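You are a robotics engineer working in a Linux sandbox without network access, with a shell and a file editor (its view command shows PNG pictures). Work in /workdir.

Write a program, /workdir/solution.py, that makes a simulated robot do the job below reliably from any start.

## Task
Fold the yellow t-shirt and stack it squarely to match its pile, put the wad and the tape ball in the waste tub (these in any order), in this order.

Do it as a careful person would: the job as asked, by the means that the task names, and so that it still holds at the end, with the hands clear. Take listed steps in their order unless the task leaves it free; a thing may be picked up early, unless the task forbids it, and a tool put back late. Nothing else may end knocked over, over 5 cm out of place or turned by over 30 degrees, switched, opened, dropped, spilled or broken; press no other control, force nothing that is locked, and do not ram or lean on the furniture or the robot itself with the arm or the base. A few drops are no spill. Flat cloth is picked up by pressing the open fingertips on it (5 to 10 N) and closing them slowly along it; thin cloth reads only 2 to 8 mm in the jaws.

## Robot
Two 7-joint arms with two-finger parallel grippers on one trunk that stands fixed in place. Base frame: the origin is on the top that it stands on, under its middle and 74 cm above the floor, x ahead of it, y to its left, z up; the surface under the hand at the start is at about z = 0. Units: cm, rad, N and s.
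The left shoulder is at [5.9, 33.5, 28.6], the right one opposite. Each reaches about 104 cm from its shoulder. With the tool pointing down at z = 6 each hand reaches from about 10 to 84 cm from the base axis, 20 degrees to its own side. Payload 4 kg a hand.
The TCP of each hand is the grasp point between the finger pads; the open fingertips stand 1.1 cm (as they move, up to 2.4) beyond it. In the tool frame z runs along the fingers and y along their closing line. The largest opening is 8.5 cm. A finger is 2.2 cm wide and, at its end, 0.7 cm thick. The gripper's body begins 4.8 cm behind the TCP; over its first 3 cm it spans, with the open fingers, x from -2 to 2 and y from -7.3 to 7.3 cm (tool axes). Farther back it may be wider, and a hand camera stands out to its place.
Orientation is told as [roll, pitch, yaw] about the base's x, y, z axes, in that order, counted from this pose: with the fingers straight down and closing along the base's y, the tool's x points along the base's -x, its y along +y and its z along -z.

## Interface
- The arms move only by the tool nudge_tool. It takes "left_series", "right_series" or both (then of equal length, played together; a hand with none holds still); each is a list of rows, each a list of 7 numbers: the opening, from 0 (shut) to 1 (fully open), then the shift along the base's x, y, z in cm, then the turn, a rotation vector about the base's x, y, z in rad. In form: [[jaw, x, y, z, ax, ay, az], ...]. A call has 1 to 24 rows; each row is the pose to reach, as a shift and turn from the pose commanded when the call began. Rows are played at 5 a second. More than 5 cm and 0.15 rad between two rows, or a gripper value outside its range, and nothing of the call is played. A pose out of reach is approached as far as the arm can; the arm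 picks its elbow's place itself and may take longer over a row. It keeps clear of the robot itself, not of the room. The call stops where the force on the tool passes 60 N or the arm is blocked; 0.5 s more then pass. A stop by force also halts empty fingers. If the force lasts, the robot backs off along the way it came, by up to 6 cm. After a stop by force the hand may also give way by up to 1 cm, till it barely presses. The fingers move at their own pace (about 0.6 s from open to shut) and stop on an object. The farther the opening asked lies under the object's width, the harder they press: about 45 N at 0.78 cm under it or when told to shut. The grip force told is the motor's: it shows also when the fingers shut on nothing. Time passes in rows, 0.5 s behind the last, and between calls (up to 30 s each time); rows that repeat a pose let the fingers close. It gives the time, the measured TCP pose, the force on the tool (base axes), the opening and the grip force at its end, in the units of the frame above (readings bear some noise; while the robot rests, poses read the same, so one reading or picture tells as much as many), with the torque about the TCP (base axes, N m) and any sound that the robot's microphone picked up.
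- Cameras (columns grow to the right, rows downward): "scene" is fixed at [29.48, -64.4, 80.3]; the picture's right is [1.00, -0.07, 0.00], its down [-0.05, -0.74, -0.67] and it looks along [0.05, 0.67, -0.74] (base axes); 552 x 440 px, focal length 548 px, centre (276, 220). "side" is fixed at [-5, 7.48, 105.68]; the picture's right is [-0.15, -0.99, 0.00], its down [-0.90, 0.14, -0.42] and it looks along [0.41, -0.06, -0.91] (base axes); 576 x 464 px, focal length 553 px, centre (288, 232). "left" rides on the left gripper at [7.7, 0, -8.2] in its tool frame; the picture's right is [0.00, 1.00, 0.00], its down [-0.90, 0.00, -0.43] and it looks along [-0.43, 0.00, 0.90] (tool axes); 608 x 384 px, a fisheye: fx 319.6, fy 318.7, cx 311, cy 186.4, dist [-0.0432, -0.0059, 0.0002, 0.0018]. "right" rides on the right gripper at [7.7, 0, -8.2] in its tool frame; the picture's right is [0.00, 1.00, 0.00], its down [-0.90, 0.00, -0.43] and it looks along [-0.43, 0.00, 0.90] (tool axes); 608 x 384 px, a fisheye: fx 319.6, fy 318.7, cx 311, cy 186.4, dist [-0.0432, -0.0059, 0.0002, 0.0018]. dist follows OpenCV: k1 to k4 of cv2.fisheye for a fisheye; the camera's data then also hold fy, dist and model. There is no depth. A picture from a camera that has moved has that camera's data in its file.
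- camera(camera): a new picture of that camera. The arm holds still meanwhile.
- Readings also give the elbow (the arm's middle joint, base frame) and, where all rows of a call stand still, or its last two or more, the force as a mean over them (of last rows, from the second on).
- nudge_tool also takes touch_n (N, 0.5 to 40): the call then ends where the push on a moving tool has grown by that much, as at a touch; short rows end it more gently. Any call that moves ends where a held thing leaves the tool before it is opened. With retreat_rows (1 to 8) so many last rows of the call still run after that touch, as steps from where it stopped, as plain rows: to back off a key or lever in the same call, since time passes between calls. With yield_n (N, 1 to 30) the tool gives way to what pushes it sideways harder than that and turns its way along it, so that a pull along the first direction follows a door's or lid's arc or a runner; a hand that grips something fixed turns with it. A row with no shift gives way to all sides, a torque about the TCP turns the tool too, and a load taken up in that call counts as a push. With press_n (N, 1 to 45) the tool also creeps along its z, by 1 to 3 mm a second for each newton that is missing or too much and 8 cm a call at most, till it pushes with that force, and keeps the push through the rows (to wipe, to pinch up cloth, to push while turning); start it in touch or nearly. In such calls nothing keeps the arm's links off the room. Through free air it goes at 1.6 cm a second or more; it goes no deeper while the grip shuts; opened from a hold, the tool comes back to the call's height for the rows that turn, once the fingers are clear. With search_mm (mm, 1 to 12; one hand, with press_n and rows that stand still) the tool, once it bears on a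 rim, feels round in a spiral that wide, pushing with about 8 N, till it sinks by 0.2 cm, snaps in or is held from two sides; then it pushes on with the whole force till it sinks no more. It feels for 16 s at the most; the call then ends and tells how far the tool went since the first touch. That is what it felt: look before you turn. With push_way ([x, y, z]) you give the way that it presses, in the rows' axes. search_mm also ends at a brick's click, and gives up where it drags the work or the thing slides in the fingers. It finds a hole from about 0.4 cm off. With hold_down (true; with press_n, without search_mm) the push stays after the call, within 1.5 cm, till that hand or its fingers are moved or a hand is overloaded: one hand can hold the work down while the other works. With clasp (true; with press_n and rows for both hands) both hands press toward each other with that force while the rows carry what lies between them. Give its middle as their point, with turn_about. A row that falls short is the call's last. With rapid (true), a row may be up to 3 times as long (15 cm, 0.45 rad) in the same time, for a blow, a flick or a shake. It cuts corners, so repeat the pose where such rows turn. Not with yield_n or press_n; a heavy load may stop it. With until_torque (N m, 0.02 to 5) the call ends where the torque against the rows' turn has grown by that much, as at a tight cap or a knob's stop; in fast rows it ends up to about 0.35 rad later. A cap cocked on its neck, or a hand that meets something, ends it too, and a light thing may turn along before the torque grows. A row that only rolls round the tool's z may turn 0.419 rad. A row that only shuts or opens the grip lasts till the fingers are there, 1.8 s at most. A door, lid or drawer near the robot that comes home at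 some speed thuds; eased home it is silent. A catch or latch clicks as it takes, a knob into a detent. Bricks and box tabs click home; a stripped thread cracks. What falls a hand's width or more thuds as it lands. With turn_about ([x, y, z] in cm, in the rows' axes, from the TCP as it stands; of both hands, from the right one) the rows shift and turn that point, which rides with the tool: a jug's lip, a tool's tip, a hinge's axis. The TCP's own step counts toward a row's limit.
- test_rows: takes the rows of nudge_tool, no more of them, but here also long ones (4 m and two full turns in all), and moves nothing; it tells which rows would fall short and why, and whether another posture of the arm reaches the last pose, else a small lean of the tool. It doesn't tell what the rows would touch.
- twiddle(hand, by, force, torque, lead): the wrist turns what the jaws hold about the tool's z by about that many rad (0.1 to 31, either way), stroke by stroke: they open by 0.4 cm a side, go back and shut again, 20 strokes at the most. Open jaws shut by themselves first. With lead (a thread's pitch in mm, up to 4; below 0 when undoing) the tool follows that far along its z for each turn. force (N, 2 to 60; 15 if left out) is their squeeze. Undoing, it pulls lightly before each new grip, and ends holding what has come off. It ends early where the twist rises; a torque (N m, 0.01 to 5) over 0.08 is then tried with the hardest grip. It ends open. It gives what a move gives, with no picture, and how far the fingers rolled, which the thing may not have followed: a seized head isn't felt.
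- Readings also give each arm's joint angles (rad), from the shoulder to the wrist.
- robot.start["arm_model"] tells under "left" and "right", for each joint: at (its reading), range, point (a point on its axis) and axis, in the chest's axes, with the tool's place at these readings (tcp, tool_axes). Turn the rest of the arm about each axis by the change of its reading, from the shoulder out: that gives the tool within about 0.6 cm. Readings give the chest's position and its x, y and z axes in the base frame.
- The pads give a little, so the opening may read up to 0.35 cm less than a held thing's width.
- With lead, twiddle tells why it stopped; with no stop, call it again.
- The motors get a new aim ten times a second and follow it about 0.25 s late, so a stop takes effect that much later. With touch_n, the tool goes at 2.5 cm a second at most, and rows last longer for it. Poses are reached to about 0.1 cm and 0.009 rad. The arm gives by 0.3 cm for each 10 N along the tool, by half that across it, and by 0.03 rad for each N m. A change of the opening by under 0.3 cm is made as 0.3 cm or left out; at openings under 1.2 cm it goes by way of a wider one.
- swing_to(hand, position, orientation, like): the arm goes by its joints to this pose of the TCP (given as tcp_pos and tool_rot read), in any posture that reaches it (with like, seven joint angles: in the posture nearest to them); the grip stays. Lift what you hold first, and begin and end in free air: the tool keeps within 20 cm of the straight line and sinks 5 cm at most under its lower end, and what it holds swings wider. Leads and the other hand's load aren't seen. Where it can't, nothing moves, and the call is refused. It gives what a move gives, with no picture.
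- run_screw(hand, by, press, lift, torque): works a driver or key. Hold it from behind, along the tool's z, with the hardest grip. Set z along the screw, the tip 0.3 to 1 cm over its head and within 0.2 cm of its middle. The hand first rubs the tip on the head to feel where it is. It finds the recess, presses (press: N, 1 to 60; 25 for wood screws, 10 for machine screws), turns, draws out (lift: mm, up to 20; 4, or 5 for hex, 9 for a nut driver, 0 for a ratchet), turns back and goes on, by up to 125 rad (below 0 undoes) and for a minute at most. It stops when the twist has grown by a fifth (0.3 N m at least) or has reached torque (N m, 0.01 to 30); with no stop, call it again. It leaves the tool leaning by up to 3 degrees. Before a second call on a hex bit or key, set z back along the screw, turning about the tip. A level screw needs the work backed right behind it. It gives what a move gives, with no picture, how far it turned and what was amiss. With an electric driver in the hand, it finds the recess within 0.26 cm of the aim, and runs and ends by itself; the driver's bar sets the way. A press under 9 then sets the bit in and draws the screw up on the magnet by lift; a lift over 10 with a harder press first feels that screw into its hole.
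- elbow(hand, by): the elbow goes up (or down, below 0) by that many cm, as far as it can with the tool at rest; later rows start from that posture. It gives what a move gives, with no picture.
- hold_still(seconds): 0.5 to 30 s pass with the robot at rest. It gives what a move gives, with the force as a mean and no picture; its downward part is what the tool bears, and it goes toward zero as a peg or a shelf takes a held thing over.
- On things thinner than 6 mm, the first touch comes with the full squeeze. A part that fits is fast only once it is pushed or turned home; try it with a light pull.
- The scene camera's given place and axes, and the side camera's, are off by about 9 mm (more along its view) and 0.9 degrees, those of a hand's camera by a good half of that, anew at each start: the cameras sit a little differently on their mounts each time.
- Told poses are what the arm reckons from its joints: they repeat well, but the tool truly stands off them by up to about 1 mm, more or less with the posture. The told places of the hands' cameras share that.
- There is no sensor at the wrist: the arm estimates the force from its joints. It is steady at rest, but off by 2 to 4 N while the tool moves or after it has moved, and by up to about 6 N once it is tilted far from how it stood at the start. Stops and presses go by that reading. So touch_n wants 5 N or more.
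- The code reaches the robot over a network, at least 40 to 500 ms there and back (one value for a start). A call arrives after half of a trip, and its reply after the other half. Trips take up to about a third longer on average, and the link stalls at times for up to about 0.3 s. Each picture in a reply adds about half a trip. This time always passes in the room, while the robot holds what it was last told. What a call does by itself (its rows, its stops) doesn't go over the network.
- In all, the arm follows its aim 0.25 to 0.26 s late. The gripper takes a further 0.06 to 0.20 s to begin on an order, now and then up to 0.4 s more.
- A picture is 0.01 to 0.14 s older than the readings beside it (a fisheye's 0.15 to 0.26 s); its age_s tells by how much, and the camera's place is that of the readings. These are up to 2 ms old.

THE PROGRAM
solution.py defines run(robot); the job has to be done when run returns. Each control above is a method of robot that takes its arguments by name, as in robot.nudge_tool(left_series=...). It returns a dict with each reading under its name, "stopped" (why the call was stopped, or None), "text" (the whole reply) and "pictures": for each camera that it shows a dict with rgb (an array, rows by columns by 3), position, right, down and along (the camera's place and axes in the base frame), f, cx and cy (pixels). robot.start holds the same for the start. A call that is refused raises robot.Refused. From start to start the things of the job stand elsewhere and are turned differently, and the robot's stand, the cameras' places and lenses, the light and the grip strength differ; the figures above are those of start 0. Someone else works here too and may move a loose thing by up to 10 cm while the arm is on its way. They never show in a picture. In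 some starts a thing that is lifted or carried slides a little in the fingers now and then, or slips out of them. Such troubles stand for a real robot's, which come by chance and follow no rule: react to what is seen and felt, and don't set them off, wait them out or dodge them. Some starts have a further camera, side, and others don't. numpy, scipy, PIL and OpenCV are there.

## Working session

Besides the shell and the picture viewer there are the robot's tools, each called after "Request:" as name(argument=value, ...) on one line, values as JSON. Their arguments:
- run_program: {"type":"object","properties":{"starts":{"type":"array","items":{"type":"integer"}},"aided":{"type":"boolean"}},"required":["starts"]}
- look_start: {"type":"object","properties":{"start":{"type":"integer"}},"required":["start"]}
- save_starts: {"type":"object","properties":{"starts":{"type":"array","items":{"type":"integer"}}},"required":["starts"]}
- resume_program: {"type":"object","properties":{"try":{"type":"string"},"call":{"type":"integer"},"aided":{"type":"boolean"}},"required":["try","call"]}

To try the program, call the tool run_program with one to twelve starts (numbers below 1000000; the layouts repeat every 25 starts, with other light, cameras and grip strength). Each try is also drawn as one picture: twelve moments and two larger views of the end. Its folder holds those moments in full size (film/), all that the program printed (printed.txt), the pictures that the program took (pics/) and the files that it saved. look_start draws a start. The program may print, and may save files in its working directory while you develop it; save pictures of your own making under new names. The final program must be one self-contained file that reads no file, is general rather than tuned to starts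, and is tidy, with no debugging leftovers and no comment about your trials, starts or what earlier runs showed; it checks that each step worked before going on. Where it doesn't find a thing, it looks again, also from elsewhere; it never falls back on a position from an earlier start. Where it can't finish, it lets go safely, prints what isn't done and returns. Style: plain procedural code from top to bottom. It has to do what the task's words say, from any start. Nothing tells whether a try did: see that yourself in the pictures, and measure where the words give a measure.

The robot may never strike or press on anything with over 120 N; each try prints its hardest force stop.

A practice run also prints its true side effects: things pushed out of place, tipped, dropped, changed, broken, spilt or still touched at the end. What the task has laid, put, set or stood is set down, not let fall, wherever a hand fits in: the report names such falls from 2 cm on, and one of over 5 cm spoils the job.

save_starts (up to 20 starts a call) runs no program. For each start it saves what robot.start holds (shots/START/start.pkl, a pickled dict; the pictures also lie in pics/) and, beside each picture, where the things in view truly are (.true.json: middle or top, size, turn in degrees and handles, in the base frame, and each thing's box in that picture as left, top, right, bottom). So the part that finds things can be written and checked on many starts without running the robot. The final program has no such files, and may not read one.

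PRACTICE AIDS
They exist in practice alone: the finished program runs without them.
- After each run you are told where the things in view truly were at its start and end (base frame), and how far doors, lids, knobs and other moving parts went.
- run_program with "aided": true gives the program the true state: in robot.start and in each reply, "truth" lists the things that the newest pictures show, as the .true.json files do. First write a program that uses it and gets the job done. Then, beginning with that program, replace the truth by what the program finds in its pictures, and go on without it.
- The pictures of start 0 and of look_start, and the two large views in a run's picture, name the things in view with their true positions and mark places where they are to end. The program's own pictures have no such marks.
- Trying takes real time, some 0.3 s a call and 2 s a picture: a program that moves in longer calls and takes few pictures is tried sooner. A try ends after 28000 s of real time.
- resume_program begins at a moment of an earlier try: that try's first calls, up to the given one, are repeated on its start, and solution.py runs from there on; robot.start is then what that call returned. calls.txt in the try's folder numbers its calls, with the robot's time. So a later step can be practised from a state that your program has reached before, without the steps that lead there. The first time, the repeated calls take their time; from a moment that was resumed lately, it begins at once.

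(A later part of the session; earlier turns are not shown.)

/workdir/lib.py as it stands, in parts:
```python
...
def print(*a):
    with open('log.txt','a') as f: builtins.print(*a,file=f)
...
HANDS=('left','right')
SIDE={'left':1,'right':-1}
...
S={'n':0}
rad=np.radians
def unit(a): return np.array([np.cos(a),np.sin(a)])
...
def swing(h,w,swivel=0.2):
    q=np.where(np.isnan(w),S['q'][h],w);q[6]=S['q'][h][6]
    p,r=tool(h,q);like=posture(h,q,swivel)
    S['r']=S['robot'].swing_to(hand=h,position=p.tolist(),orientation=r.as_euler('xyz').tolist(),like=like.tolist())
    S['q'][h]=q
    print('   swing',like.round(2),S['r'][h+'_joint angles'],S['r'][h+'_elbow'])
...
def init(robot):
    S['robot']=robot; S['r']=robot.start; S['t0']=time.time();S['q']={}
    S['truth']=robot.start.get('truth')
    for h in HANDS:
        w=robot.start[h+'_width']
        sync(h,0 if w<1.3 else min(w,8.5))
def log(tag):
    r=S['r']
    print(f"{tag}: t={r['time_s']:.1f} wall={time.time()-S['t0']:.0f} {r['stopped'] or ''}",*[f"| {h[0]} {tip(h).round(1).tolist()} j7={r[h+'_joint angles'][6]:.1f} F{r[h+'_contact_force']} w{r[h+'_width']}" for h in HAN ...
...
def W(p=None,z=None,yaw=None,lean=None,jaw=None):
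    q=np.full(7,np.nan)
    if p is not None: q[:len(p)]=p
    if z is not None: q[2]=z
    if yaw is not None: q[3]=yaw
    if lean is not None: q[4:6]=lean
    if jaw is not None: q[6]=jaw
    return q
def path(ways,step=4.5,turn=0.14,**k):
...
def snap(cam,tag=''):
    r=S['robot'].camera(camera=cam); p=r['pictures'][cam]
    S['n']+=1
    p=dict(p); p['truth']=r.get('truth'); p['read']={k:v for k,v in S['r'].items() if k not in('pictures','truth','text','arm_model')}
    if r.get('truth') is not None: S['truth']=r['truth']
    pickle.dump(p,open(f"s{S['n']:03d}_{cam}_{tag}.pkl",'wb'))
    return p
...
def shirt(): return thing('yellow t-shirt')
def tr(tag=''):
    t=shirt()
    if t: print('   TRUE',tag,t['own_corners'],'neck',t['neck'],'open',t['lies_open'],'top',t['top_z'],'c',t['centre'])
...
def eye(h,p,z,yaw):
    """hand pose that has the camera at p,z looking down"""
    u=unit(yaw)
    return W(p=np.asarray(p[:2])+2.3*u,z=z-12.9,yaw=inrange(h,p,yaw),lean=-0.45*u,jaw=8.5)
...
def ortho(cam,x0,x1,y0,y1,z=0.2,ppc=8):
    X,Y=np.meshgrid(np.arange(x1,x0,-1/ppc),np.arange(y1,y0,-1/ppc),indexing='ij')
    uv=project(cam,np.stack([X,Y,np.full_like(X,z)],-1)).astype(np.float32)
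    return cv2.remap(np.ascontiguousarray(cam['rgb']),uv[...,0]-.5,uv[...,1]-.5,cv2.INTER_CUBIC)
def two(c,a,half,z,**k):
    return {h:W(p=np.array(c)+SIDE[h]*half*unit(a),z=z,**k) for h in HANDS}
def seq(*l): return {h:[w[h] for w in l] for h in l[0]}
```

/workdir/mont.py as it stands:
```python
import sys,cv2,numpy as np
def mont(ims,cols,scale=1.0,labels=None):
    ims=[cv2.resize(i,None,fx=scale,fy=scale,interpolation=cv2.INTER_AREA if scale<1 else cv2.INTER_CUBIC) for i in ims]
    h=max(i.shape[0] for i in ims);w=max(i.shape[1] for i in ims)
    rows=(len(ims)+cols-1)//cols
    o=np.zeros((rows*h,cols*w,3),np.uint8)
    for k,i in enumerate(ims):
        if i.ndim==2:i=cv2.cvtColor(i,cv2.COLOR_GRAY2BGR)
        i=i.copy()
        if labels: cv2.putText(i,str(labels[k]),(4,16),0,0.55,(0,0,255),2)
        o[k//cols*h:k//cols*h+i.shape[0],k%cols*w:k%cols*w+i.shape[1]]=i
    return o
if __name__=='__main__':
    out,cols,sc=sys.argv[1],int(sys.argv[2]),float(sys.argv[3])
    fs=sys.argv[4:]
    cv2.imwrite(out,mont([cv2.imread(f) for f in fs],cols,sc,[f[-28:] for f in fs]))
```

View /workdir/v/a.png

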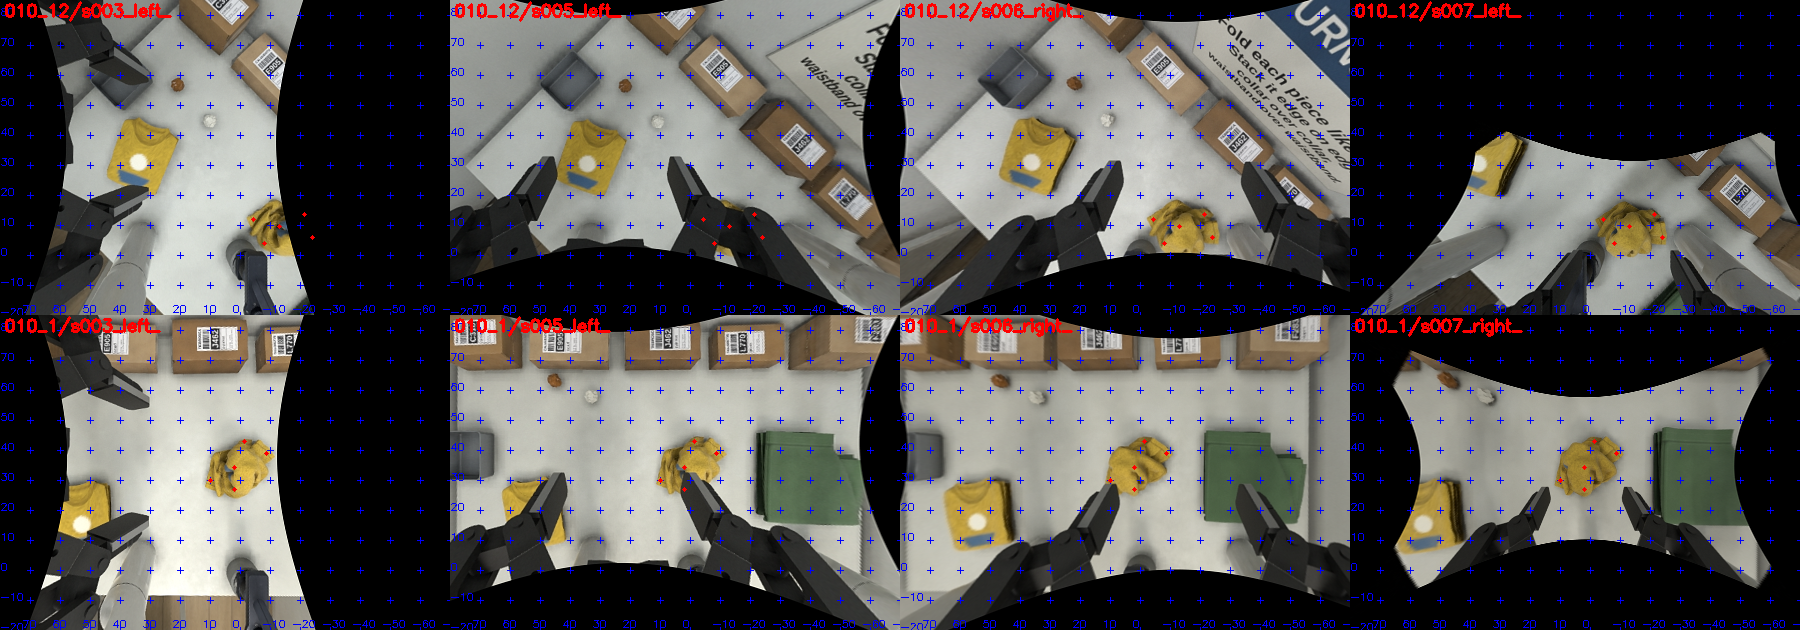

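```bash
cd /workdir && cat > cal.py <<'E'
from lib import *
import itertools
from scipy.optimize import least_squares
def axes(cam): return np.array([cam['right'],cam['down'],cam['along']])
def bearings(cam,uv):
    m=(np.asarray(uv,float)-[cam['cx'],cam['cy']])/[cam['f'],cam['fy']]
    r=np.maximum(np.linalg.norm(m,axis=-1),1e-9);t=np.linspace(0,1.5,300)
    t=np.interp(r,t*np.polyval([*cam['dist'][::-1],1],t*t),t)
    return np.concatenate([m*(np.sin(t)/r)[...,None],np.cos(t)[...,None]],-1)
def corrected(cam,e):
    A=axes(cam);B=Rot.from_rotvec(e[3:]).as_matrix().T@A
    return dict(cam,position=cam['position']+e[:3]@A,right=B[0],down=B[1],along=B[2])
def view_mask(cam):
    H,Wd=cam['rgb'].shape[:2];m=np.zeros((H,Wd),np.uint8)
    cv2.circle(m,(int(cam['cx']),int(cam['cy'])),310,255,-1)
    for s in (-1,1):
        cv2.fillPoly(m,[np.int32([[cam['cx']+s*x,cam['cy']+y] for x,y in((80,40),(155,40),(290,200),(80,200))])],0)
    return m
def calibrate(views,verbose=False):
    sift=cv2.SIFT_create(1500,contrastThreshold=0.012,enable_precise_upscale=True);F=[]
    for h,c in views:
        k,d=sift.detectAndCompute(cv2.cvtColor(c['rgb'],cv2.COLOR_RGB2GRAY),view_mask(c))
        F.append((bearings(c,np.array([p.pt for p in k])+.5),d))
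    pairs=[]
    for i,j in itertools.combinations(range(len(views)),2):
        if np.linalg.norm(views[i][1]['position']-views[j][1]['position'])<6: continue
        m=[a for a,b in cv2.BFMatcher().knnMatch(F[i][1],F[j][1],k=2) if a.distance<.75*b.distance]
        if m: pairs.append((i,j,F[i][0][[a.queryIdx for a in m]],F[j][0][[a.trainIdx for a in m]]))
    sig=np.tile([.3,.3,.4,.006,.006,.006],2)
    def res(x):
        e=dict(zip(HANDS,(x*sig).reshape(2,6)));C=[corrected(c,e[h]) for h,c in views];out=[]
        for i,j,a,b in pairs:
            a=a@axes(C[i]);b=b@axes(C[j]);t=C[j]['position']-C[i]['position']
            na,nb=np.cross(t,a),np.cross(t,b)
            out.append(320*(na*b).sum(1)/np.sqrt((na**2+nb**2).sum(1)))
        return np.concatenate(out)
    x=np.zeros(12)
    for s in (3,1,.5):
        def f(x):
            r=res(x)/s
            return np.r_[np.sign(r)*np.sqrt(2*np.log1p(r*r)),x]
        x=least_squares(f,x).x
    r=res(x)
    if verbose: builtins.print(len(r),(abs(r)<1).sum(),np.median(abs(r)).round(2),x.round(1))
    return dict(zip(HANDS,(x*sig).reshape(2,6)))
def hit(cam,uv,z):
    d=bearings(cam,uv)@axes(cam)
    return cam['position']+d*((z-cam['position'][2])/d[...,2])[...,None]
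if __name__=='__main__':
    import glob
    for d in sorted(glob.glob('runs/010*')):
        V=[(f.split('_')[-2],pickle.load(open(f,'rb'))) for f in sorted(glob.glob(d+'/s0*.pkl'))]
        t0=time.time();E=calibrate(V,True)
        T=[t for h,c in V for t in c['truth'] if t['name']=='folded yellow t-shirt' and t['centre'][2]>2][0]
        for cor in (0,1):
          o=[]
          for h,c in V:
            if cor:c=corrected(c,E[h])
            x,y=T['centre'][:2];im=ortho(c,x-7,x+7,y-7,y+7,4.2,10).astype(float)
            m=((im[...,2]>.62*im[...,0])&(im[...,0]>=.95*im[...,2])&(im[...,0]>100)).astype(np.uint8)
            n,l,st,ce=cv2.connectedComponentsWithStats(m)
            k=l[78,70]
            if k and 2000<st[k,4]<3300:
                p=np.array([7-ce[k,1]/10,7-ce[k,0]/10]);a=rad(T['yaw']+90)
                o.append(f"{h[0]}({p@unit(a):.2f},{p@unit(a+np.pi/2):.2f},{np.sqrt(st[k,4]/np.pi)/10:.2f})")
          builtins.print('  ',*o)
E
python3 cal.py
```

```text
1095 586 0.75 [-0.1  0.1  1.   1.   1.1  0.5  0.   0.5 -0.8  1.3  0.  -0.8]
   l(-2.38,0.28,2.63) l(-2.87,0.44,2.63)
   l(-2.58,0.09,2.62) l(-2.42,0.24,2.61)
762 384 0.95 [ 0.3  0.2 -0.9 -0.7 -2.6 -0.1  0.1 -0.7 -0.4 -0.9 -0.7  0.1]
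   l(-2.30,1.22,2.63) l(-2.61,-0.74,2.71) r(-2.00,-1.68,2.74) r(-2.17,-1.91,2.73)
   l(-2.32,0.51,2.67) l(-2.02,-0.49,2.71) r(-2.15,-0.76,2.78) r(-2.25,-1.02,2.78)
1096 377 7.78 [ 0.4 -3.7 -2.2 -3.7  1.3  0.9 -0.5  1.   1.2 -0.1 -0.9 -1. ]
   r(-2.41,0.05,2.76) l(-1.66,-0.37,2.69) l(-2.15,0.16,2.67) r(-1.51,-0.50,2.74)
   r(-1.55,-0.86,2.70) l(-2.28,-0.33,2.77) l(-2.28,-0.14,2.73) r(-2.10,-0.59,2.74)
1100 499 1.65 [-0.1 -1.2 -0.7 -1.2 -0.3 -2.2 -0.5  0.1 -2.3  0.3 -1.9 -0.2]
   r(-1.89,-0.10,2.83) r(-0.49,-1.34,2.74)
   r(-2.20,-0.33,2.85) r(-2.16,-0.27,2.82)
969 430 2.02 [-0.6  0.5 -1.6  0.8 -0.   0.3 -1.4  4.9 -1.5  2.4  1.  -0.5]
   l(-2.46,0.53,2.65) l(-2.27,0.31,2.66) r(0.39,-1.98,2.62)
   l(-2.44,0.41,2.68) l(-2.40,0.41,2.69) r(-1.29,-1.20,2.66)
1026 414 1.95 [-4.1  3.8  4.1  7.3  2.8  0.4  1.7  0.7  1.   1.4  0.9  2.5]
   r(-1.69,-1.17,2.69)
   r(-1.75,0.04,2.73) l(-1.81,0.01,2.55) r(-1.63,-0.03,2.71)
828 386 1.33 [-0.1  1.3 -0.6 -0.8 -0.1 -1.7 -0.8  0.3 -0.5 -1.1 -1.1 -0. ]
   r(-2.62,-0.12,2.70) l(-2.42,-0.68,2.69) l(-1.48,-0.31,2.69)
   r(-2.52,-0.65,2.68) l(-2.32,-0.11,2.71) l(-2.27,0.03,2.70) r(-2.46,-0.49,2.66) r(-2.49,-1.15,2.66)
809 360 2.33 [ 0.4  0.4  1.3  0.3  1.3 -0.2  0.4 -1.4 -0.6 -0.6  0.6 -0. ]
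   l(-1.86,0.50,2.71) r(-2.24,-0.45,2.67) l(-2.51,0.83,2.70) r(-1.82,-0.71,2.70)
   l(-2.18,0.51,2.69) r(-2.08,-0.10,2.67) l(-2.22,0.48,2.68) r(-1.55,-0.75,2.71)
```

```bash
cd /workdir && python3 - <<'E'
s=open('cal.py').read()
a=s.index("    sift=cv2");b=s.index("    sig=np.tile")
s=s[:a]+'''    sift=cv2.SIFT_create(1500,contrastThreshold=0.012,enable_precise_upscale=True);F=[]
    for h,c in views:
        box=(0,85,-70,70,4,6)
        im=cv2.cvtColor(ortho(c,*box),cv2.COLOR_RGB2GRAY)
        m=cv2.erode(ortho(dict(c,rgb=view_mask(c)),*box),np.ones((21,21)))
        k,d=sift.detectAndCompute(im,m)
        P=np.array([[85-p.pt[1]/6,70-p.pt[0]/6,4] for p in k]);b=(P-c['position'])@axes(c).T
        F.append((b/np.linalg.norm(b,axis=1)[:,None],d,P))
    pairs=[]
    for i,j in itertools.combinations(range(len(views)),2):
        if np.linalg.norm(views[i][1]['position']-views[j][1]['position'])<4: continue
        m=np.array([(a.queryIdx,a.trainIdx) for a,b in cv2.BFMatcher().knnMatch(F[i][1],F[j][1],k=2) if a.distance<.7*b.distance]).reshape(-1,2).astype(int)
        m=m[np.linalg.norm(F[i][2][m[:,0]]-F[j][2][m[:,1]],axis=1)<5]
        pairs.append((i,j,F[i][0][m[:,0]],F[j][0][m[:,1]]))
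'''+s[b:]
open('cal.py','w').write(s)
E
python3 cal.py
```

```text
696 640 0.25 [ 0.4 -0.3  0.8  0.5  0.6 -0.3  0.2  0.7 -0.9  1.6 -0.2 -0.5]
   l(-2.38,0.28,2.63) l(-2.87,0.44,2.63)
   l(-2.58,0.04,2.62) l(-2.48,0.14,2.61)
469 423 0.24 [-0.2 -0.3 -0.6 -0.8 -2.  -0.4  0.  -0.9 -0.  -1.1 -0.7  0.4]
   l(-2.30,1.22,2.63) l(-2.61,-0.74,2.71) r(-2.00,-1.68,2.74) r(-2.17,-1.91,2.73)
   l(-2.36,0.55,2.66) l(-2.12,-0.66,2.71) r(-1.99,-0.90,2.77) r(-2.07,-1.24,2.77)
976 841 0.28 [ 0.2  2.  -0.6  2.6 -0.2  0.9 -0.6  0.9  1.4 -0.1 -1.   0.8]
   r(-2.41,0.05,2.76) l(-1.66,-0.37,2.69) l(-2.15,0.16,2.67) r(-1.51,-0.50,2.74)
   r(-1.27,-0.47,2.72) l(-1.58,-0.42,2.69) l(-1.95,0.32,2.67) r(-1.63,-0.25,2.73)
715 643 0.2 [-0.  -0.8 -1.2 -0.9 -0.4 -2.1 -0.9 -0.1 -2.6 -0.1 -1.4 -0. ]
   r(-1.89,-0.10,2.83) r(-0.49,-1.34,2.74)
   r(-2.37,-0.27,2.87) l(-2.30,-0.38,2.53) l(-2.38,-0.13,2.53) r(-2.17,-0.25,2.82)
614 537 0.23 [-0.6 -0.1 -1.3  0.2  0.   0.4  1.1  3.5 -1.4  0.9 -1.2 -0.4]
   l(-2.46,0.53,2.65) l(-2.27,0.31,2.66) r(0.39,-1.98,2.62)
   l(-2.43,0.45,2.67) l(-2.40,0.40,2.69) r(-1.40,-0.62,2.74)
970 877 0.2 [-0.4 -0.   1.9  2.6 -0.1 -0.7  1.6  0.5  0.7  1.1  1.1  0.8]
   r(-1.69,-1.17,2.69)
   r(-2.01,-0.32,2.72) l(-2.56,0.04,2.62) l(-2.45,0.25,2.60) r(-2.06,-0.31,2.71)
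561 494 0.35 [ 0.1  0.4 -1.  -1.4  0.1 -1.7 -0.5  0.5 -0.8 -0.8 -1.2 -0.7]
   r(-2.62,-0.12,2.70) l(-2.42,-0.68,2.69) l(-1.48,-0.31,2.69)
   r(-2.69,-0.49,2.68) l(-2.46,-0.05,2.73) l(-2.28,-0.01,2.72) r(-2.61,-0.36,2.67) r(-2.69,-0.94,2.67)
445 374 0.27 [ 0.1 -0.2  2.  -0.1  1.7 -0.4  0.6 -1.4 -0.3 -0.6  0.5  0.1]
   l(-1.86,0.50,2.71) r(-2.24,-0.45,2.67) l(-2.51,0.83,2.70) r(-1.82,-0.71,2.70)
   l(-2.08,0.51,2.67) r(-1.97,-0.11,2.66) l(-2.09,0.49,2.67) r(-1.38,-0.92,2.70)
```

```bash
cd /workdir && cat > t1.py <<'E'
from cal import *
import glob
print=builtins.print
for d in sorted(glob.glob('runs/010*')):
    V=[(f.split('_')[-2],pickle.load(open(f,'rb'))) for f in sorted(glob.glob(d+'/s0*.pkl'))]
    E=calibrate(V)
    T=[t for h,c in V for t in c['truth'] if t['name']=='folded yellow t-shirt' and t['centre'][2]>2][0]
    B=[t for h,c in V for t in c['truth'] if t['name']=='tape ball'][0]
    o=[]
    for cor in (0,1):
      for t,z in((T,4.2),(B,1.7)):
        R=[]
        for h,c in V:
            if cor:c=corrected(c,E[h])
            x,y=t['centre'][:2];im=ortho(c,x-7,x+7,y-7,y+7,z,10).astype(float)
            if t is T: m=((im[...,2]>.62*im[...,0])&(im[...,0]>=.95*im[...,2])&(im[...,0]>100)).astype(np.uint8)
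            else: m=(im[...,1]<.8*im[...,0]).astype(np.uint8)
            n,l,st,ce=cv2.connectedComponentsWithStats(m);k=l[75,70]
            if k and (2000<st[k,4]<3300 if t is T else 900<st[k,4]<2500):
                p=np.array([x+7-ce[k,1]/10,y+7-ce[k,0]/10,z]);u=p-c['position'];R.append((p,u/np.linalg.norm(u)))
        A=[np.eye(3)-np.outer(u,u) for p,u in R];P=np.linalg.solve(sum(A),sum(a@p for a,(p,u) in zip(A,R)))
        e=P-t['centre'];a=rad(T['yaw']+90)
        if t is T:e=np.array([e[:2]@unit(a),e[:2]@unit(a+np.pi/2),P[2]])
        o.append(f"{e.round(2)} n{len(R)} {max(np.linalg.norm(a@(P-p)) for a,(p,u) in zip(A,R)):.2f} |")
    print(*o)
E
python3 t1.py
```

```text
[-0.63  0.94  9.9 ] n2 0.18 | [0.08 0.31 0.02] n5 0.43 | [-3.4  -0.17  1.71] n2 0.01 | [-0.11  0.12  0.41] n5 0.11 |
[-2.55  0.43  2.72] n4 0.60 | [ 0.23  0.03 -0.62] n5 1.02 | [-2.29  0.12  3.34] n4 0.22 | [ 0.05 -0.24 -0.08] n5 0.28 |
[-1.96 -0.14  4.11] n4 0.44 | [-0.27 -0.22  0.37] n5 0.63 | [-1.8   0.06  3.69] n4 0.41 | [-0.1  -0.41  0.18] n5 0.59 |
[ 3.22 -3.27  8.81] n2 0.10 | [-0.14 -0.26 -0.37] n6 0.67 | [-2.35 -0.24  4.13] n4 0.14 | [-0.18 -0.1   0.19] n6 0.09 |
[-2.33  0.3   2.63] n3 0.88 | [ 0.23  0.14 -0.36] n5 0.68 | [-2.44  0.35  3.55] n3 0.28 | [0.15 0.13 0.24] n5 0.13 |
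[-11.44  15.9  -12.61] n1 0.00 | [-0.4   0.09  0.47] n6 1.02 | [-2.59  0.25  3.54] n4 0.21 | [ 0.05  0.05 -0.16] n6 0.14 |
[-2.19 -0.19  3.83] n3 0.64 | [ 0.04 -0.23 -0.69] n6 0.97 | [-2.49  0.24  3.51] n5 0.09 | [-0.35 -0.1   0.02] n6 0.31 |
[-2.64  0.26  3.26] n4 0.45 | [ 0.21  0.   -0.33] n7 1.01 | [-2.39  0.24  3.35] n4 0.04 | [ 0.11 -0.   -0.11] n6 0.09 |
```

```bash
cd /workdir && cat >> lib.py <<'E'
def elbow(h):
    e0=S['r'][h+'_elbow'];t=S['r']['time_s']
    try: S['r']=S['robot'].elbow(hand=h,by=30)
    except S['robot'].Refused as e: print('   refused',e)
    print('   elbow',h,e0,S['r'][h+'_elbow'],round(S['r']['time_s']-t,1),S['r'][h+'_joint angles'],S['r']['text'].split('\n')[-3][:150])
def fastpinch(hs):
    z=0.05
    path({h:[W(z=z),W(z=z-.01),W(z=z+.03,jaw=2),W(z=z+.08,jaw=1),W(z=z+.12,jaw=0),W(z=z+.15),W(z=z+.18),W(z=z+.21)] for h in hs})
    log('fastpinch')
E
cat > solution.py <<'E'
import sys,os
sys.path.insert(0,'/workdir')
from lib import *
V=int(os.getcwd().split('start')[-1])//25%6
A=rad(90)
def look(tag):
    path({'left':[W([40,15],25,lean=0)],'right':[eye('right',[35,-22],55,rad(180))]});log('look')
    snap('right',tag);tr()
def grab(w):
    path({h:[W(w[h][0],12,w[h][1],0,3)] for h in w})
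    for h in w: elbow(h)
    path({h:[W(w[h][0],12,w[h][1],0,3),W(z=0.7)] for h in w});log('down')
    (fastpinch if V in(1,3) else pinch)(list(w))
def release(hs):
    path({h:[W(jaw=3),W(z=3),W(z=12)] for h in hs});log('rel')
def arc(p,q,tilt,n=6):
    d=(q-p)/np.linalg.norm(q-p);R=np.linalg.norm(q-p)/2
    return [W((p+q)/2-d*R*np.cos(t),0.3+0.8*R*np.sin(t)+0.7*t/np.pi,lean=-d*tilt*t/np.pi) for t in np.linspace(0,np.pi,n+1)[1:]]
def run(robot):
    init(robot)
    a=np.array([50.6,-36.2]);b=np.array([35.3,-21.8])
    print(S['r']['right_joint angles'])
    path({'right':[W(yaw=rad(-200))],'left':[W(yaw=rad(200))]},turn=.4);log('roll');print(S['r']['right_joint angles'])
    swing('right',W(a,16,rad(-240),0));swing('left',W(b,16,rad(280),0));log('a')
    path({h:[W(z=8,jaw=3),W(z=0.6)] for h in HANDS});log('down')
    (fastpinch if V in(1,3) else pinch)(HANDS)
    path({'right':[W([45,-40],20),W([50,-42],40,rad(-270))],'left':[W([40,-12],20),W([50,-1],40,rad(270))]},3);log('up')
    path(seq(two([50,-22],A,23.5,40),two([58,-22],A,23,36),two([58,-22],A,23,29),two([30,-22],A,23,4),two([27,-22],A,23,1)),3);log('laid')
    release(HANDS);look('1')
    c=np.array(shirt()['own_corners'])[:,:2]
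    grab({'left':(c[0]+[-1,-1.5],rad(270)),'right':(c[1]+[-1,1.5],rad(-270))})
    if V<4:
        path(seq(two([42,-23],A,14,24),two([30,-23],A,14,36),two([24,-23],A,14,48)),3.5);log('up')
    else:
        path(seq(two([42,-23],A,14,24),two([36,-23],A,14,46),two([58,-23],A,14,46),two([58,-23],A,14,42),two([26,-23],A,14,8)),3.5);log('up')
        if V==4:
            snap('scene','raw');tr()
            path(seq(two([45,-23],A,14,36),two([45,-23],A,14,46),two([24,-23],A,14,46)),3.5);log('up')
    if V<5:
        path(seq(two([19,-23],A,14,46),two([19,-23],A,14,42),two([55,-23],A,14,5),two([60,-23],A,14,1)),3);log('laid')
    else:
        path(seq(two([18,-23],A,14,1)),3);release(HANDS);look('2a')
        n=np.array(shirt()['neck'][:2])
        grab({'left':(n+[-2,9.5],rad(280)),'right':(n+[-2,-9.5],rad(-280))})
        path(seq(two([50,-23],A,9.5,24),two([56,-23],A,9.5,45),two([60,-23],A,9.5,43),two([60,-23],A,9.5,39),two([27,-23],A,9.5,5),two([21,-23],A,9.5,1)),3);log('laid')
    release(HANDS);look('2')
    if V>=4:return
    c=np.array(shirt()['own_corners'])[:,:2];m=(c[0]+c[1])/2;u=m-shirt()['neck'][:2];u/=np.linalg.norm(u);v=np.array([-u[1],u[0]])
    P=lambda s,w:m+(s-43.5)*u+w*v
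    tilt=rad(30) if V in(1,2) else 0
    for sg,own,oth in((1,'left','right'),(-1,'right','left')):
        hem=(P(41.5,sg*14.6),P(41.5,sg*4.8));slv=(P(10,sg*17),P(10,sg*2.6))
        if V<2:
            grab({own:(slv[0],rad(180*SIDE[own])),oth:(hem[0],rad(180*SIDE[oth]-(40 if oth=='left' else 0)))})
            path({own:arc(*slv,tilt),oth:arc(*hem,tilt)},3);log('fold');release(HANDS);look('f')
        else:
            for t in ((hem,slv) if V==2 else (slv,hem)):
                grab({'right':(t[0],rad(-180))})
                path({'right':arc(*t,tilt)},3);log('fold');release(['right']);look('f')
E
```

```text
(no output)
```

Request:
run_program(starts=[3,28,53,78,103,128], aided=true)

```text
start 3: the program ran to its end; ended at 123 s after 40 calls; force stops 0; side effects: none; picture: runs/011_start3/film.png
truly, at the start (base frame, cm): yellow t-shirt middle [43.6, -28.7, 3.2], its own corners (two of the hem, then the upper outer ends) [[35.9, -30.6, 0.1], [42.9, -28.5, 0.1], [50.2, -37.6, 0.1], [36.8, -22.2, 0.1]], the middle of its top edge [52.3, -29.5, 0.5], 20% lying open; wad middle [47.8, 14.3, 1.8], turned 6.0 degrees; waste tub top [38.0, 42.7, 0.4], turned -90.0 degrees; tape ball middle [53.4, 29.9, 1.7], turned 92.0 degrees; waste tub middle [38.0, 42.7, 3.0], turned -90.0 degrees; folded yellow t-shirt middle [27.2, 19.1, 3.1], turned -60.0 degrees; returned parcel middle [72.6, -18.0, 3.8], turned -89.0 degrees; folded yellow t-shirt middle [26.8, 18.9, 1.0], turned -62.0 degrees; returned parcel middle [72.6, 37.0, 5.0], turned -88.0 degrees; returned parcel middle [72.6, 10.0, 3.0], turned -91.0 degrees
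truly, at the end (base frame, cm): yellow t-shirt middle [39.5, -23.2, 0.8], its own corners (two of the hem, then the upper outer ends) [[61.9, -20.0, 1.6], [60.7, -26.7, 1.1], [31.4, -26.6, 1.5], [31.0, -18.6, 1.7]], the middle of its top edge [19.7, -23.6, 0.2], 50% lying open; wad middle [47.8, 14.3, 1.8], turned 6.0 degrees; waste tub top [38.0, 42.7, 0.4], turned -90.0 degrees; tape ball middle [53.4, 29.9, 1.7], turned 92.0 degrees; folded yellow t-shirt middle [27.2, 19.1, 3.1], turned -60.0 degrees; folded yellow t-shirt middle [26.8, 18.9, 1.0], turned -62.0 degrees; waste tub middle [38.0, 42.7, 3.0], turned -90.0 degrees; returned parcel middle [72.6, 10.0, 3.0], turned -91.0 degrees

start 28: the program ran to its end; ended at 137 s after 40 calls; force stops 0; side effects: none; picture: runs/011_start28/film.png
truly, at the start (base frame, cm): yellow t-shirt middle [43.6, -28.7, 3.2], its own corners (two of the hem, then the upper outer ends) [[35.9, -30.6, 0.1], [42.9, -28.5, 0.1], [50.2, -37.6, 0.1], [36.8, -22.2, 0.1]], the middle of its top edge [52.3, -29.5, 0.5], 20% lying open; wad middle [47.8, 14.3, 1.8], turned 6.0 degrees; waste tub top [38.0, 42.7, 0.4], turned -90.0 degrees; tape ball middle [53.4, 29.9, 1.7], turned 92.0 degrees; folded yellow t-shirt middle [27.2, 19.1, 3.1], turned -60.0 degrees; folded yellow t-shirt middle [26.8, 18.9, 1.0], turned -62.0 degrees; waste tub middle [38.0, 42.7, 3.0], turned -90.0 degrees; returned parcel middle [72.6, 37.0, 5.0], turned -88.0 degrees
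truly, at the end (base frame, cm): yellow t-shirt middle [39.7, -22.9, 0.8], its own corners (two of the hem, then the upper outer ends) [[62.1, -19.3, 1.1], [59.1, -36.3, 0.4], [31.5, -27.0, 2.0], [30.6, -16.9, 1.8]], the middle of its top edge [19.8, -22.7, 0.2], 53% lying open; wad middle [47.8, 14.3, 1.8], turned 6.0 degrees; waste tub top [38.0, 42.7, 0.4], turned -90.0 degrees; tape ball middle [53.4, 29.9, 1.7], turned 92.0 degrees; folded yellow t-shirt middle [27.2, 19.1, 3.1], turned -60.0 degrees; folded yellow t-shirt middle [26.8, 18.9, 1.0], turned -62.0 degrees; waste tub middle [38.0, 42.7, 3.0], turned -90.0 degrees; returned parcel middle [72.6, 10.0, 3.0], turned -91.0 degrees

start 53: the program ran to its end; ended at 140 s after 54 calls; force stops 0; side effects: none; picture: runs/011_start53/film.png
truly, at the start (base frame, cm): yellow t-shirt middle [43.6, -28.7, 3.2], its own corners (two of the hem, then the upper outer ends) [[35.9, -30.6, 0.1], [42.9, -28.5, 0.1], [50.3, -37.6, 0.1], [36.8, -22.1, 0.1]], the middle of its top edge [52.3, -29.5, 0.5], 20% lying open; wad middle [47.7, 14.3, 1.8], turned 6.0 degrees; waste tub top [38.0, 42.7, 0.4], turned -90.0 degrees; tape ball middle [53.4, 29.9, 1.7], turned 92.0 degrees; folded yellow t-shirt middle [27.2, 19.1, 3.1], turned -60.0 degrees; folded yellow t-shirt middle [26.8, 19.0, 1.0], turned -62.0 degrees; waste tub middle [38.0, 42.7, 3.0], turned -90.0 degrees; returned parcel middle [72.6, -18.0, 3.8], turned -89.0 degrees; returned parcel middle [72.6, 10.0, 3.0], turned -91.0 degrees
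truly, at the end (base frame, cm): yellow t-shirt middle [40.9, -24.1, 0.8], its own corners (two of the hem, then the upper outer ends) [[61.6, -17.7, 1.1], [61.1, -25.3, 1.8], [34.3, -26.6, 2.5], [30.2, -18.5, 1.1]], the middle of its top edge [21.0, -25.0, 0.2], 57% lying open; wad middle [47.7, 14.3, 1.8], turned 6.0 degrees; waste tub top [38.0, 42.7, 0.4], turned -90.0 degrees; tape ball middle [53.4, 29.9, 1.7], turned 92.0 degrees; folded yellow t-shirt middle [27.2, 19.1, 3.1], turned -60.0 degrees; folded yellow t-shirt middle [26.8, 19.0, 1.0], turned -62.0 degrees; waste tub middle [38.0, 42.7, 3.0], turned -90.0 degrees; returned parcel middle [72.6, 10.0, 3.0], turned -91.0 degrees

start 78: the program ran to its end; ended at 149 s after 54 calls; force stops 0; side effects: none; picture: runs/011_start78/film.png
truly, at the start (base frame, cm): yellow t-shirt middle [43.6, -28.7, 3.2], its own corners (two of the hem, then the upper outer ends) [[35.9, -30.6, 0.1], [42.9, -28.5, 0.1], [50.2, -37.6, 0.1], [36.8, -22.2, 0.1]], the middle of its top edge [52.3, -29.5, 0.5], 20% lying open; wad middle [47.8, 14.3, 1.8], turned 6.0 degrees; waste tub top [38.0, 42.7, 0.4], turned -90.0 degrees; tape ball middle [53.4, 29.9, 1.7], turned 92.0 degrees; folded yellow t-shirt middle [27.2, 19.1, 3.1], turned -60.0 degrees; folded yellow t-shirt middle [26.8, 18.9, 1.0], turned -62.0 degrees; returned parcel middle [72.6, -18.0, 3.8], turned -89.0 degrees; waste tub middle [38.0, 42.7, 3.0], turned -90.0 degrees; returned parcel middle [72.6, 10.0, 3.0], turned -91.0 degrees
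truly, at the end (base frame, cm): yellow t-shirt middle [39.0, -23.4, 0.9], its own corners (two of the hem, then the upper outer ends) [[59.7, -18.9, 1.1], [58.7, -28.2, 1.0], [30.9, -26.6, 1.3], [31.4, -18.0, 1.7]], the middle of its top edge [19.5, -23.7, 0.2], 53% lying open; wad middle [47.8, 14.3, 1.8], turned 6.0 degrees; waste tub top [38.0, 42.7, 0.4], turned -90.0 degrees; tape ball middle [53.4, 29.9, 1.7], turned 92.0 degrees; folded yellow t-shirt middle [27.2, 19.1, 3.1], turned -60.0 degrees; folded yellow t-shirt middle [26.8, 18.9, 1.0], turned -62.0 degrees; waste tub middle [38.0, 42.7, 3.0], turned -90.0 degrees; returned parcel middle [72.6, 10.0, 3.0], turned -91.0 degrees

start 103: the program ran to its end; ended at 82 s after 25 calls; force stops 0; side effects: none; picture: runs/011_start103/film.png
truly, at the start (base frame, cm): yellow t-shirt middle [43.6, -28.7, 3.2], its own corners (two of the hem, then the upper outer ends) [[35.9, -30.6, 0.1], [42.9, -28.5, 0.1], [50.2, -37.6, 0.1], [36.8, -22.2, 0.1]], the middle of its top edge [52.3, -29.5, 0.5], 20% lying open; wad middle [47.8, 14.3, 1.8], turned 6.0 degrees; waste tub top [38.0, 42.7, 0.4], turned -90.0 degrees; tape ball middle [53.4, 29.9, 1.7], turned 92.0 degrees; waste tub middle [38.0, 42.7, 3.0], turned -90.0 degrees; folded yellow t-shirt middle [27.2, 19.1, 3.1], turned -60.0 degrees; folded yellow t-shirt middle [26.8, 18.9, 1.0], turned -62.0 degrees; returned parcel middle [72.6, 37.0, 5.0], turned -88.0 degrees; returned parcel middle [72.6, -18.0, 3.8], turned -89.0 degrees; returned parcel middle [72.6, 10.0, 3.0], turned -91.0 degrees
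truly, at the end (base frame, cm): yellow t-shirt middle [39.2, -22.9, 0.5], its own corners (two of the hem, then the upper outer ends) [[61.4, -7.2, 0.2], [61.5, -37.9, 1.1], [27.5, -45.4, 0.6], [32.1, -5.8, 0.1]], the middle of its top edge [19.3, -22.7, 0.2], 93% lying open; wad middle [47.8, 14.3, 1.8], turned 6.0 degrees; waste tub top [38.0, 42.7, 0.4], turned -90.0 degrees; tape ball middle [53.4, 29.9, 1.7], turned 92.0 degrees; folded yellow t-shirt middle [27.2, 19.1, 3.1], turned -60.0 degrees; folded yellow t-shirt middle [26.8, 18.9, 1.0], turned -62.0 degrees; waste tub middle [38.0, 42.7, 3.0], turned -90.0 degrees; returned parcel middle [72.6, 10.0, 3.0], turned -91.0 degrees

start 128: the program ran to its end; ended at 111 s after 32 calls; force stops 0; side effects: none; picture: runs/011_start128/film.png
truly, at the start (base frame, cm): yellow t-shirt middle [43.6, -28.7, 3.2], its own corners (two of the hem, then the upper outer ends) [[35.9, -30.6, 0.1], [42.9, -28.5, 0.1], [50.3, -37.6, 0.1], [36.8, -22.1, 0.1]], the middle of its top edge [52.3, -29.5, 0.5], 20% lying open; wad middle [47.7, 14.3, 1.8], turned 6.0 degrees; waste tub top [38.0, 42.7, 0.4], turned -90.0 degrees; tape ball middle [53.4, 29.9, 1.7], turned 92.0 degrees; folded yellow t-shirt middle [27.2, 19.1, 3.1], turned -60.0 degrees; folded yellow t-shirt middle [26.8, 19.0, 1.0], turned -62.0 degrees; waste tub middle [38.0, 42.7, 3.0], turned -90.0 degrees; returned parcel middle [72.6, -18.0, 3.8], turned -89.0 degrees; returned parcel middle [72.6, 10.0, 3.0], turned -91.0 degrees; returned parcel middle [72.6, 37.0, 5.0], turned -88.0 degrees
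truly, at the end (base frame, cm): yellow t-shirt middle [36.8, -20.2, 0.8], its own corners (two of the hem, then the upper outer ends) [[52.9, -8.8, 0.2], [54.8, -32.4, 0.2], [32.2, -28.5, 0.8], [31.8, -13.6, 1.6]], the middle of its top edge [18.7, -23.0, 0.2], 73% lying open; wad middle [47.7, 14.3, 1.8], turned 6.0 degrees; waste tub top [38.0, 42.7, 0.4], turned -90.0 degrees; tape ball middle [53.4, 29.9, 1.7], turned 92.0 degrees; folded yellow t-shirt middle [27.2, 19.1, 3.1], turned -60.0 degrees; folded yellow t-shirt middle [26.8, 19.0, 1.0], turned -62.0 degrees; waste tub middle [38.0, 42.7, 3.0], turned -90.0 degrees; returned parcel middle [72.6, 10.0, 3.0], turned -91.0 degrees
```

```bash
cd /workdir; head -3 runs/011_start3/log.txt; grep elbow runs/011_start3/log.txt | cut -c1-250; for i in 3 28 53 78 103 128; do echo == $i; grep -E '!|pinch' runs/011_start$i/log.txt | sed 's/j7=[-0-9.]*//g'| cut -c1-170; done; python3 ov.py 10,68,-52,6 5.2 6 runs/011_start{3,28,53,78,103,128}/s0*.pkl
```

```text
[-0.026, 0.365, -0.679, 1.566, 0.236, 1.295, 2.456]
roll: t=4.2 wall=4  | l [46.4, 28.2, 30.2] j7=-0.0 F[0.0, -2.0, 0.2] w8.51 | r [43.7, -14.4, 26.3] j7=-0.2 F[0.1, 0.4, -0.9] w8.51
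[1.319, 0.572, 1.414, 1.606, -0.567, 1.459, -0.215]
   elbow left [32.2, 10.3, 52.38] [32.2, 10.3, 52.38] 0.9 [0.73, 0.969, -0.051, 0.834, 0.047, 1.339, -2.34] right_elbow: [26.5, -42.58, 64.11]
   elbow right [26.5, -42.58, 64.11] [26.71, -39.9, 64.59] 1.2 [-0.297, 0.548, -0.229, 1.703, 0.152, 0.904, -1.56] right hand out of reach, approached as far as the arm can: row 1
   elbow left [22.3, 18.3, 64.5] [20.09, 17.21, 64.98] 1.1 [0.869, 0.531, -0.29, 1.747, 0.183, 0.894, -1.241] right_elbow: [37.52, -28.59, 56.1]
   elbow right [37.52, -28.59, 56.1] [35.3, -24.91, 57.71] 1.5 [0.29, 0.812, -0.307, 1.197, 0.244, 1.164, -0.595] right hand out of reach, approached as far as the arm can: row 1
   elbow right [11.21, -34.4, 70.3] [11.21, -34.4, 70.3] 0.8 [-0.164, 0.124, 0.169, 2.367, -0.028, 0.693, 0.354] right hand out of reach, approached as far as the arm can: row 1
   elbow left [31.9, 3.78, 44.29] [30.0, 2.5, 44.69] 1.7 [0.918, 1.176, 0.016, 0.539, -0.026, 0.848, -0.208] right_elbow: [11.21, -34.4, 70.3]
== 3
pinch: t=26.9 wall=83  | l [35.5, -21.9, 0.3]  F[1.7, -0.4, 6.7] w0.35 | r [50.7, -36.1, 0.3]  F[-0.1, -0.2, 5.9] w0.64
pinch: t=59.2 wall=253  | l [53.9, -11.6, 0.2]  F[-2.6, -1.6, 7.0] w0.35 | r [51.7, -39.3, 0.2]  F[-0.5, 0.9, 5.8] w0.24
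pinch: t=91.2 wall=382  | l [27.5, -6.5, 0.2]  F[-1.6, -1.9, 7.0] w0.68 | r [59.0, -8.0, 0.2]  F[-0.5, -0.9, 7.3] w0.24
pinch: t=114.3 wall=473  | l [59.9, -37.5, 0.8]  F[-0.8, 1.7, 6.7] w0.2 | r [28.0, -40.1, 0.3]  F[-1.0, -0.1, 7.1] w0.68
== 28
fastpinch: t=29.9 wall=88  | l [35.3, -21.8, 0.3]  F[-0.1, 0.2, 0.2] w0.32 | r [50.7, -36.2, 0.4]  F[0.3, -0.2, 3.6] w0.49
fastpinch: t=61.8 wall=246  | l [54.0, -12.5, 0.3]  F[-1.2, 1.3, -0.7] w0.32 | r [51.1, -39.8, 0.4]  F[-0.5, 0.1, 1.7] w0.35
fastpinch: t=95.1 wall=366  | l [27.4, -6.0, 0.4]  F[0.4, -0.1, 0.6] w0.43 | r [59.0, -8.1, 0.4]  F[-0.7, -0.5, 3.9] w0.29
fastpinch: t=125.7 wall=496  | l [59.3, -37.3, 0.7]  F[0.9, 3.1, 3.0] w0.12 | r [27.7, -39.9, 0.4]  F[-0.9, -0.2, 5.1] w0.41
== 53
pinch: t=26.8 wall=81  | l [35.5, -21.9, 0.3]  F[0.5, 0.5, 7.0] w0.23 | r [50.7, -36.2, 0.2]  F[-0.6, 2.0, 7.2] w0.69
pinch: t=56.0 wall=239  | l [54.3, -12.3, 0.3]  F[-0.5, 0.1, 6.6] w0.56 | r [50.7, -38.6, 0.2]  F[-0.9, 0.6, 6.7] w0.56
pinch: t=83.8 wall=336  | l [40.0, 15.0, 25.0]  F[0.9, 1.0, 0.0] w2.97 | r [58.7, -8.1, 0.2]  F[-1.1, 0.3, 7.0] w0.23
pinch: t=100.8 wall=389  | l [40.0, 15.0, 25.0]  F[0.8, 1.1, 0.1] w2.97 | r [27.0, -7.8, 0.2]  F[1.0, -1.7, 8.3] w0.33
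pinch: t=117.7 wall=445  | l [39.9, 15.1, 25.0]  F[-0.1, 0.1, 0.2] w2.97 | r [60.6, -37.2, 0.2]  F[-1.0, 1.7, 7.1] w0.23
pinch: t=132.9 wall=491  | l [40.1, 15.0, 25.0]  F[0.9, 0.7, 0.1] w2.97 | r [29.0, -41.7, 0.2]  F[-2.0, 2.8, 7.0] w0.2
== 78
fastpinch: t=23.2 wall=49  | l [35.3, -21.8, 0.3]  F[0.8, -0.8, 4.6] w0.24 | r [50.7, -36.3, 0.3]  F[-0.6, -1.1, 1.1] w0.43
fastpinch: t=51.5 wall=206  | l [54.1, -11.9, 0.3]  F[-0.4, -0.6, 1.1] w0.29 | r [51.4, -39.5, 0.3]  F[0.2, 0.0, 1.8] w0.2
fastpinch: t=81.5 wall=336  | l [40.0, 15.1, 24.9]  F[1.5, -1.1, 0.6] w2.95 | r [27.9, -6.1, 0.3]  F[-0.9, -0.8, 2.3] w0.68
fastpinch: t=102.4 wall=438  | l [40.0, 15.0, 25.0]  F[0.0, -0.5, -0.4] w2.95 | r [59.3, -8.2, 0.3]  F[-0.4, -0.5, 1.6] w0.36
fastpinch: t=117.2 wall=501  | l [39.9, 15.0, 25.0]  F[0.2, -0.3, -0.3] w2.95 | r [28.3, -40.1, 0.4]  F[-0.6, 0.6, 6.6] w0.4
fastpinch: t=143.0 wall=579  | l [40.0, 15.0, 25.0]  F[0.2, -0.4, 0.2] w2.95 | r [59.7, -37.3, 0.3]  F[0.2, 0.3, 1.9] w0.24
== 103
pinch: t=25.9 wall=67  | l [35.6, -22.0, 0.2]  F[1.6, 1.5, 6.7] w0.25 | r [50.7, -36.1, 0.3]  F[-0.4, 0.2, 7.2] w0.47
pinch: t=55.1 wall=223  | l [53.7, -12.2, 0.2]  F[-2.2, 1.1, 7.2] w0.65 | r [51.3, -39.6, 0.2]  F[-0.8, -0.7, 6.1] w0.53
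== 128
pinch: t=29.0 wall=79  | l [35.5, -22.0, 0.2]  F[1.0, -0.8, 7.0] w0.23 | r [50.7, -36.2, 0.3]  F[2.0, 0.0, 7.0] w0.63
pinch: t=60.9 wall=249  | l [53.9, -13.0, 0.2]  F[-0.8, -1.1, 6.7] w0.4 | r [51.0, -39.2, 0.3]  F[0.9, 1.6, 7.2] w0.4
pinch: t=94.3 wall=431  | l [54.6, -15.7, 0.2]  F[-2.5, -1.0, 6.7] w0.44 | r [54.7, -34.4, 0.2]  F[-0.5, -0.1, 7.7] w0.17
```

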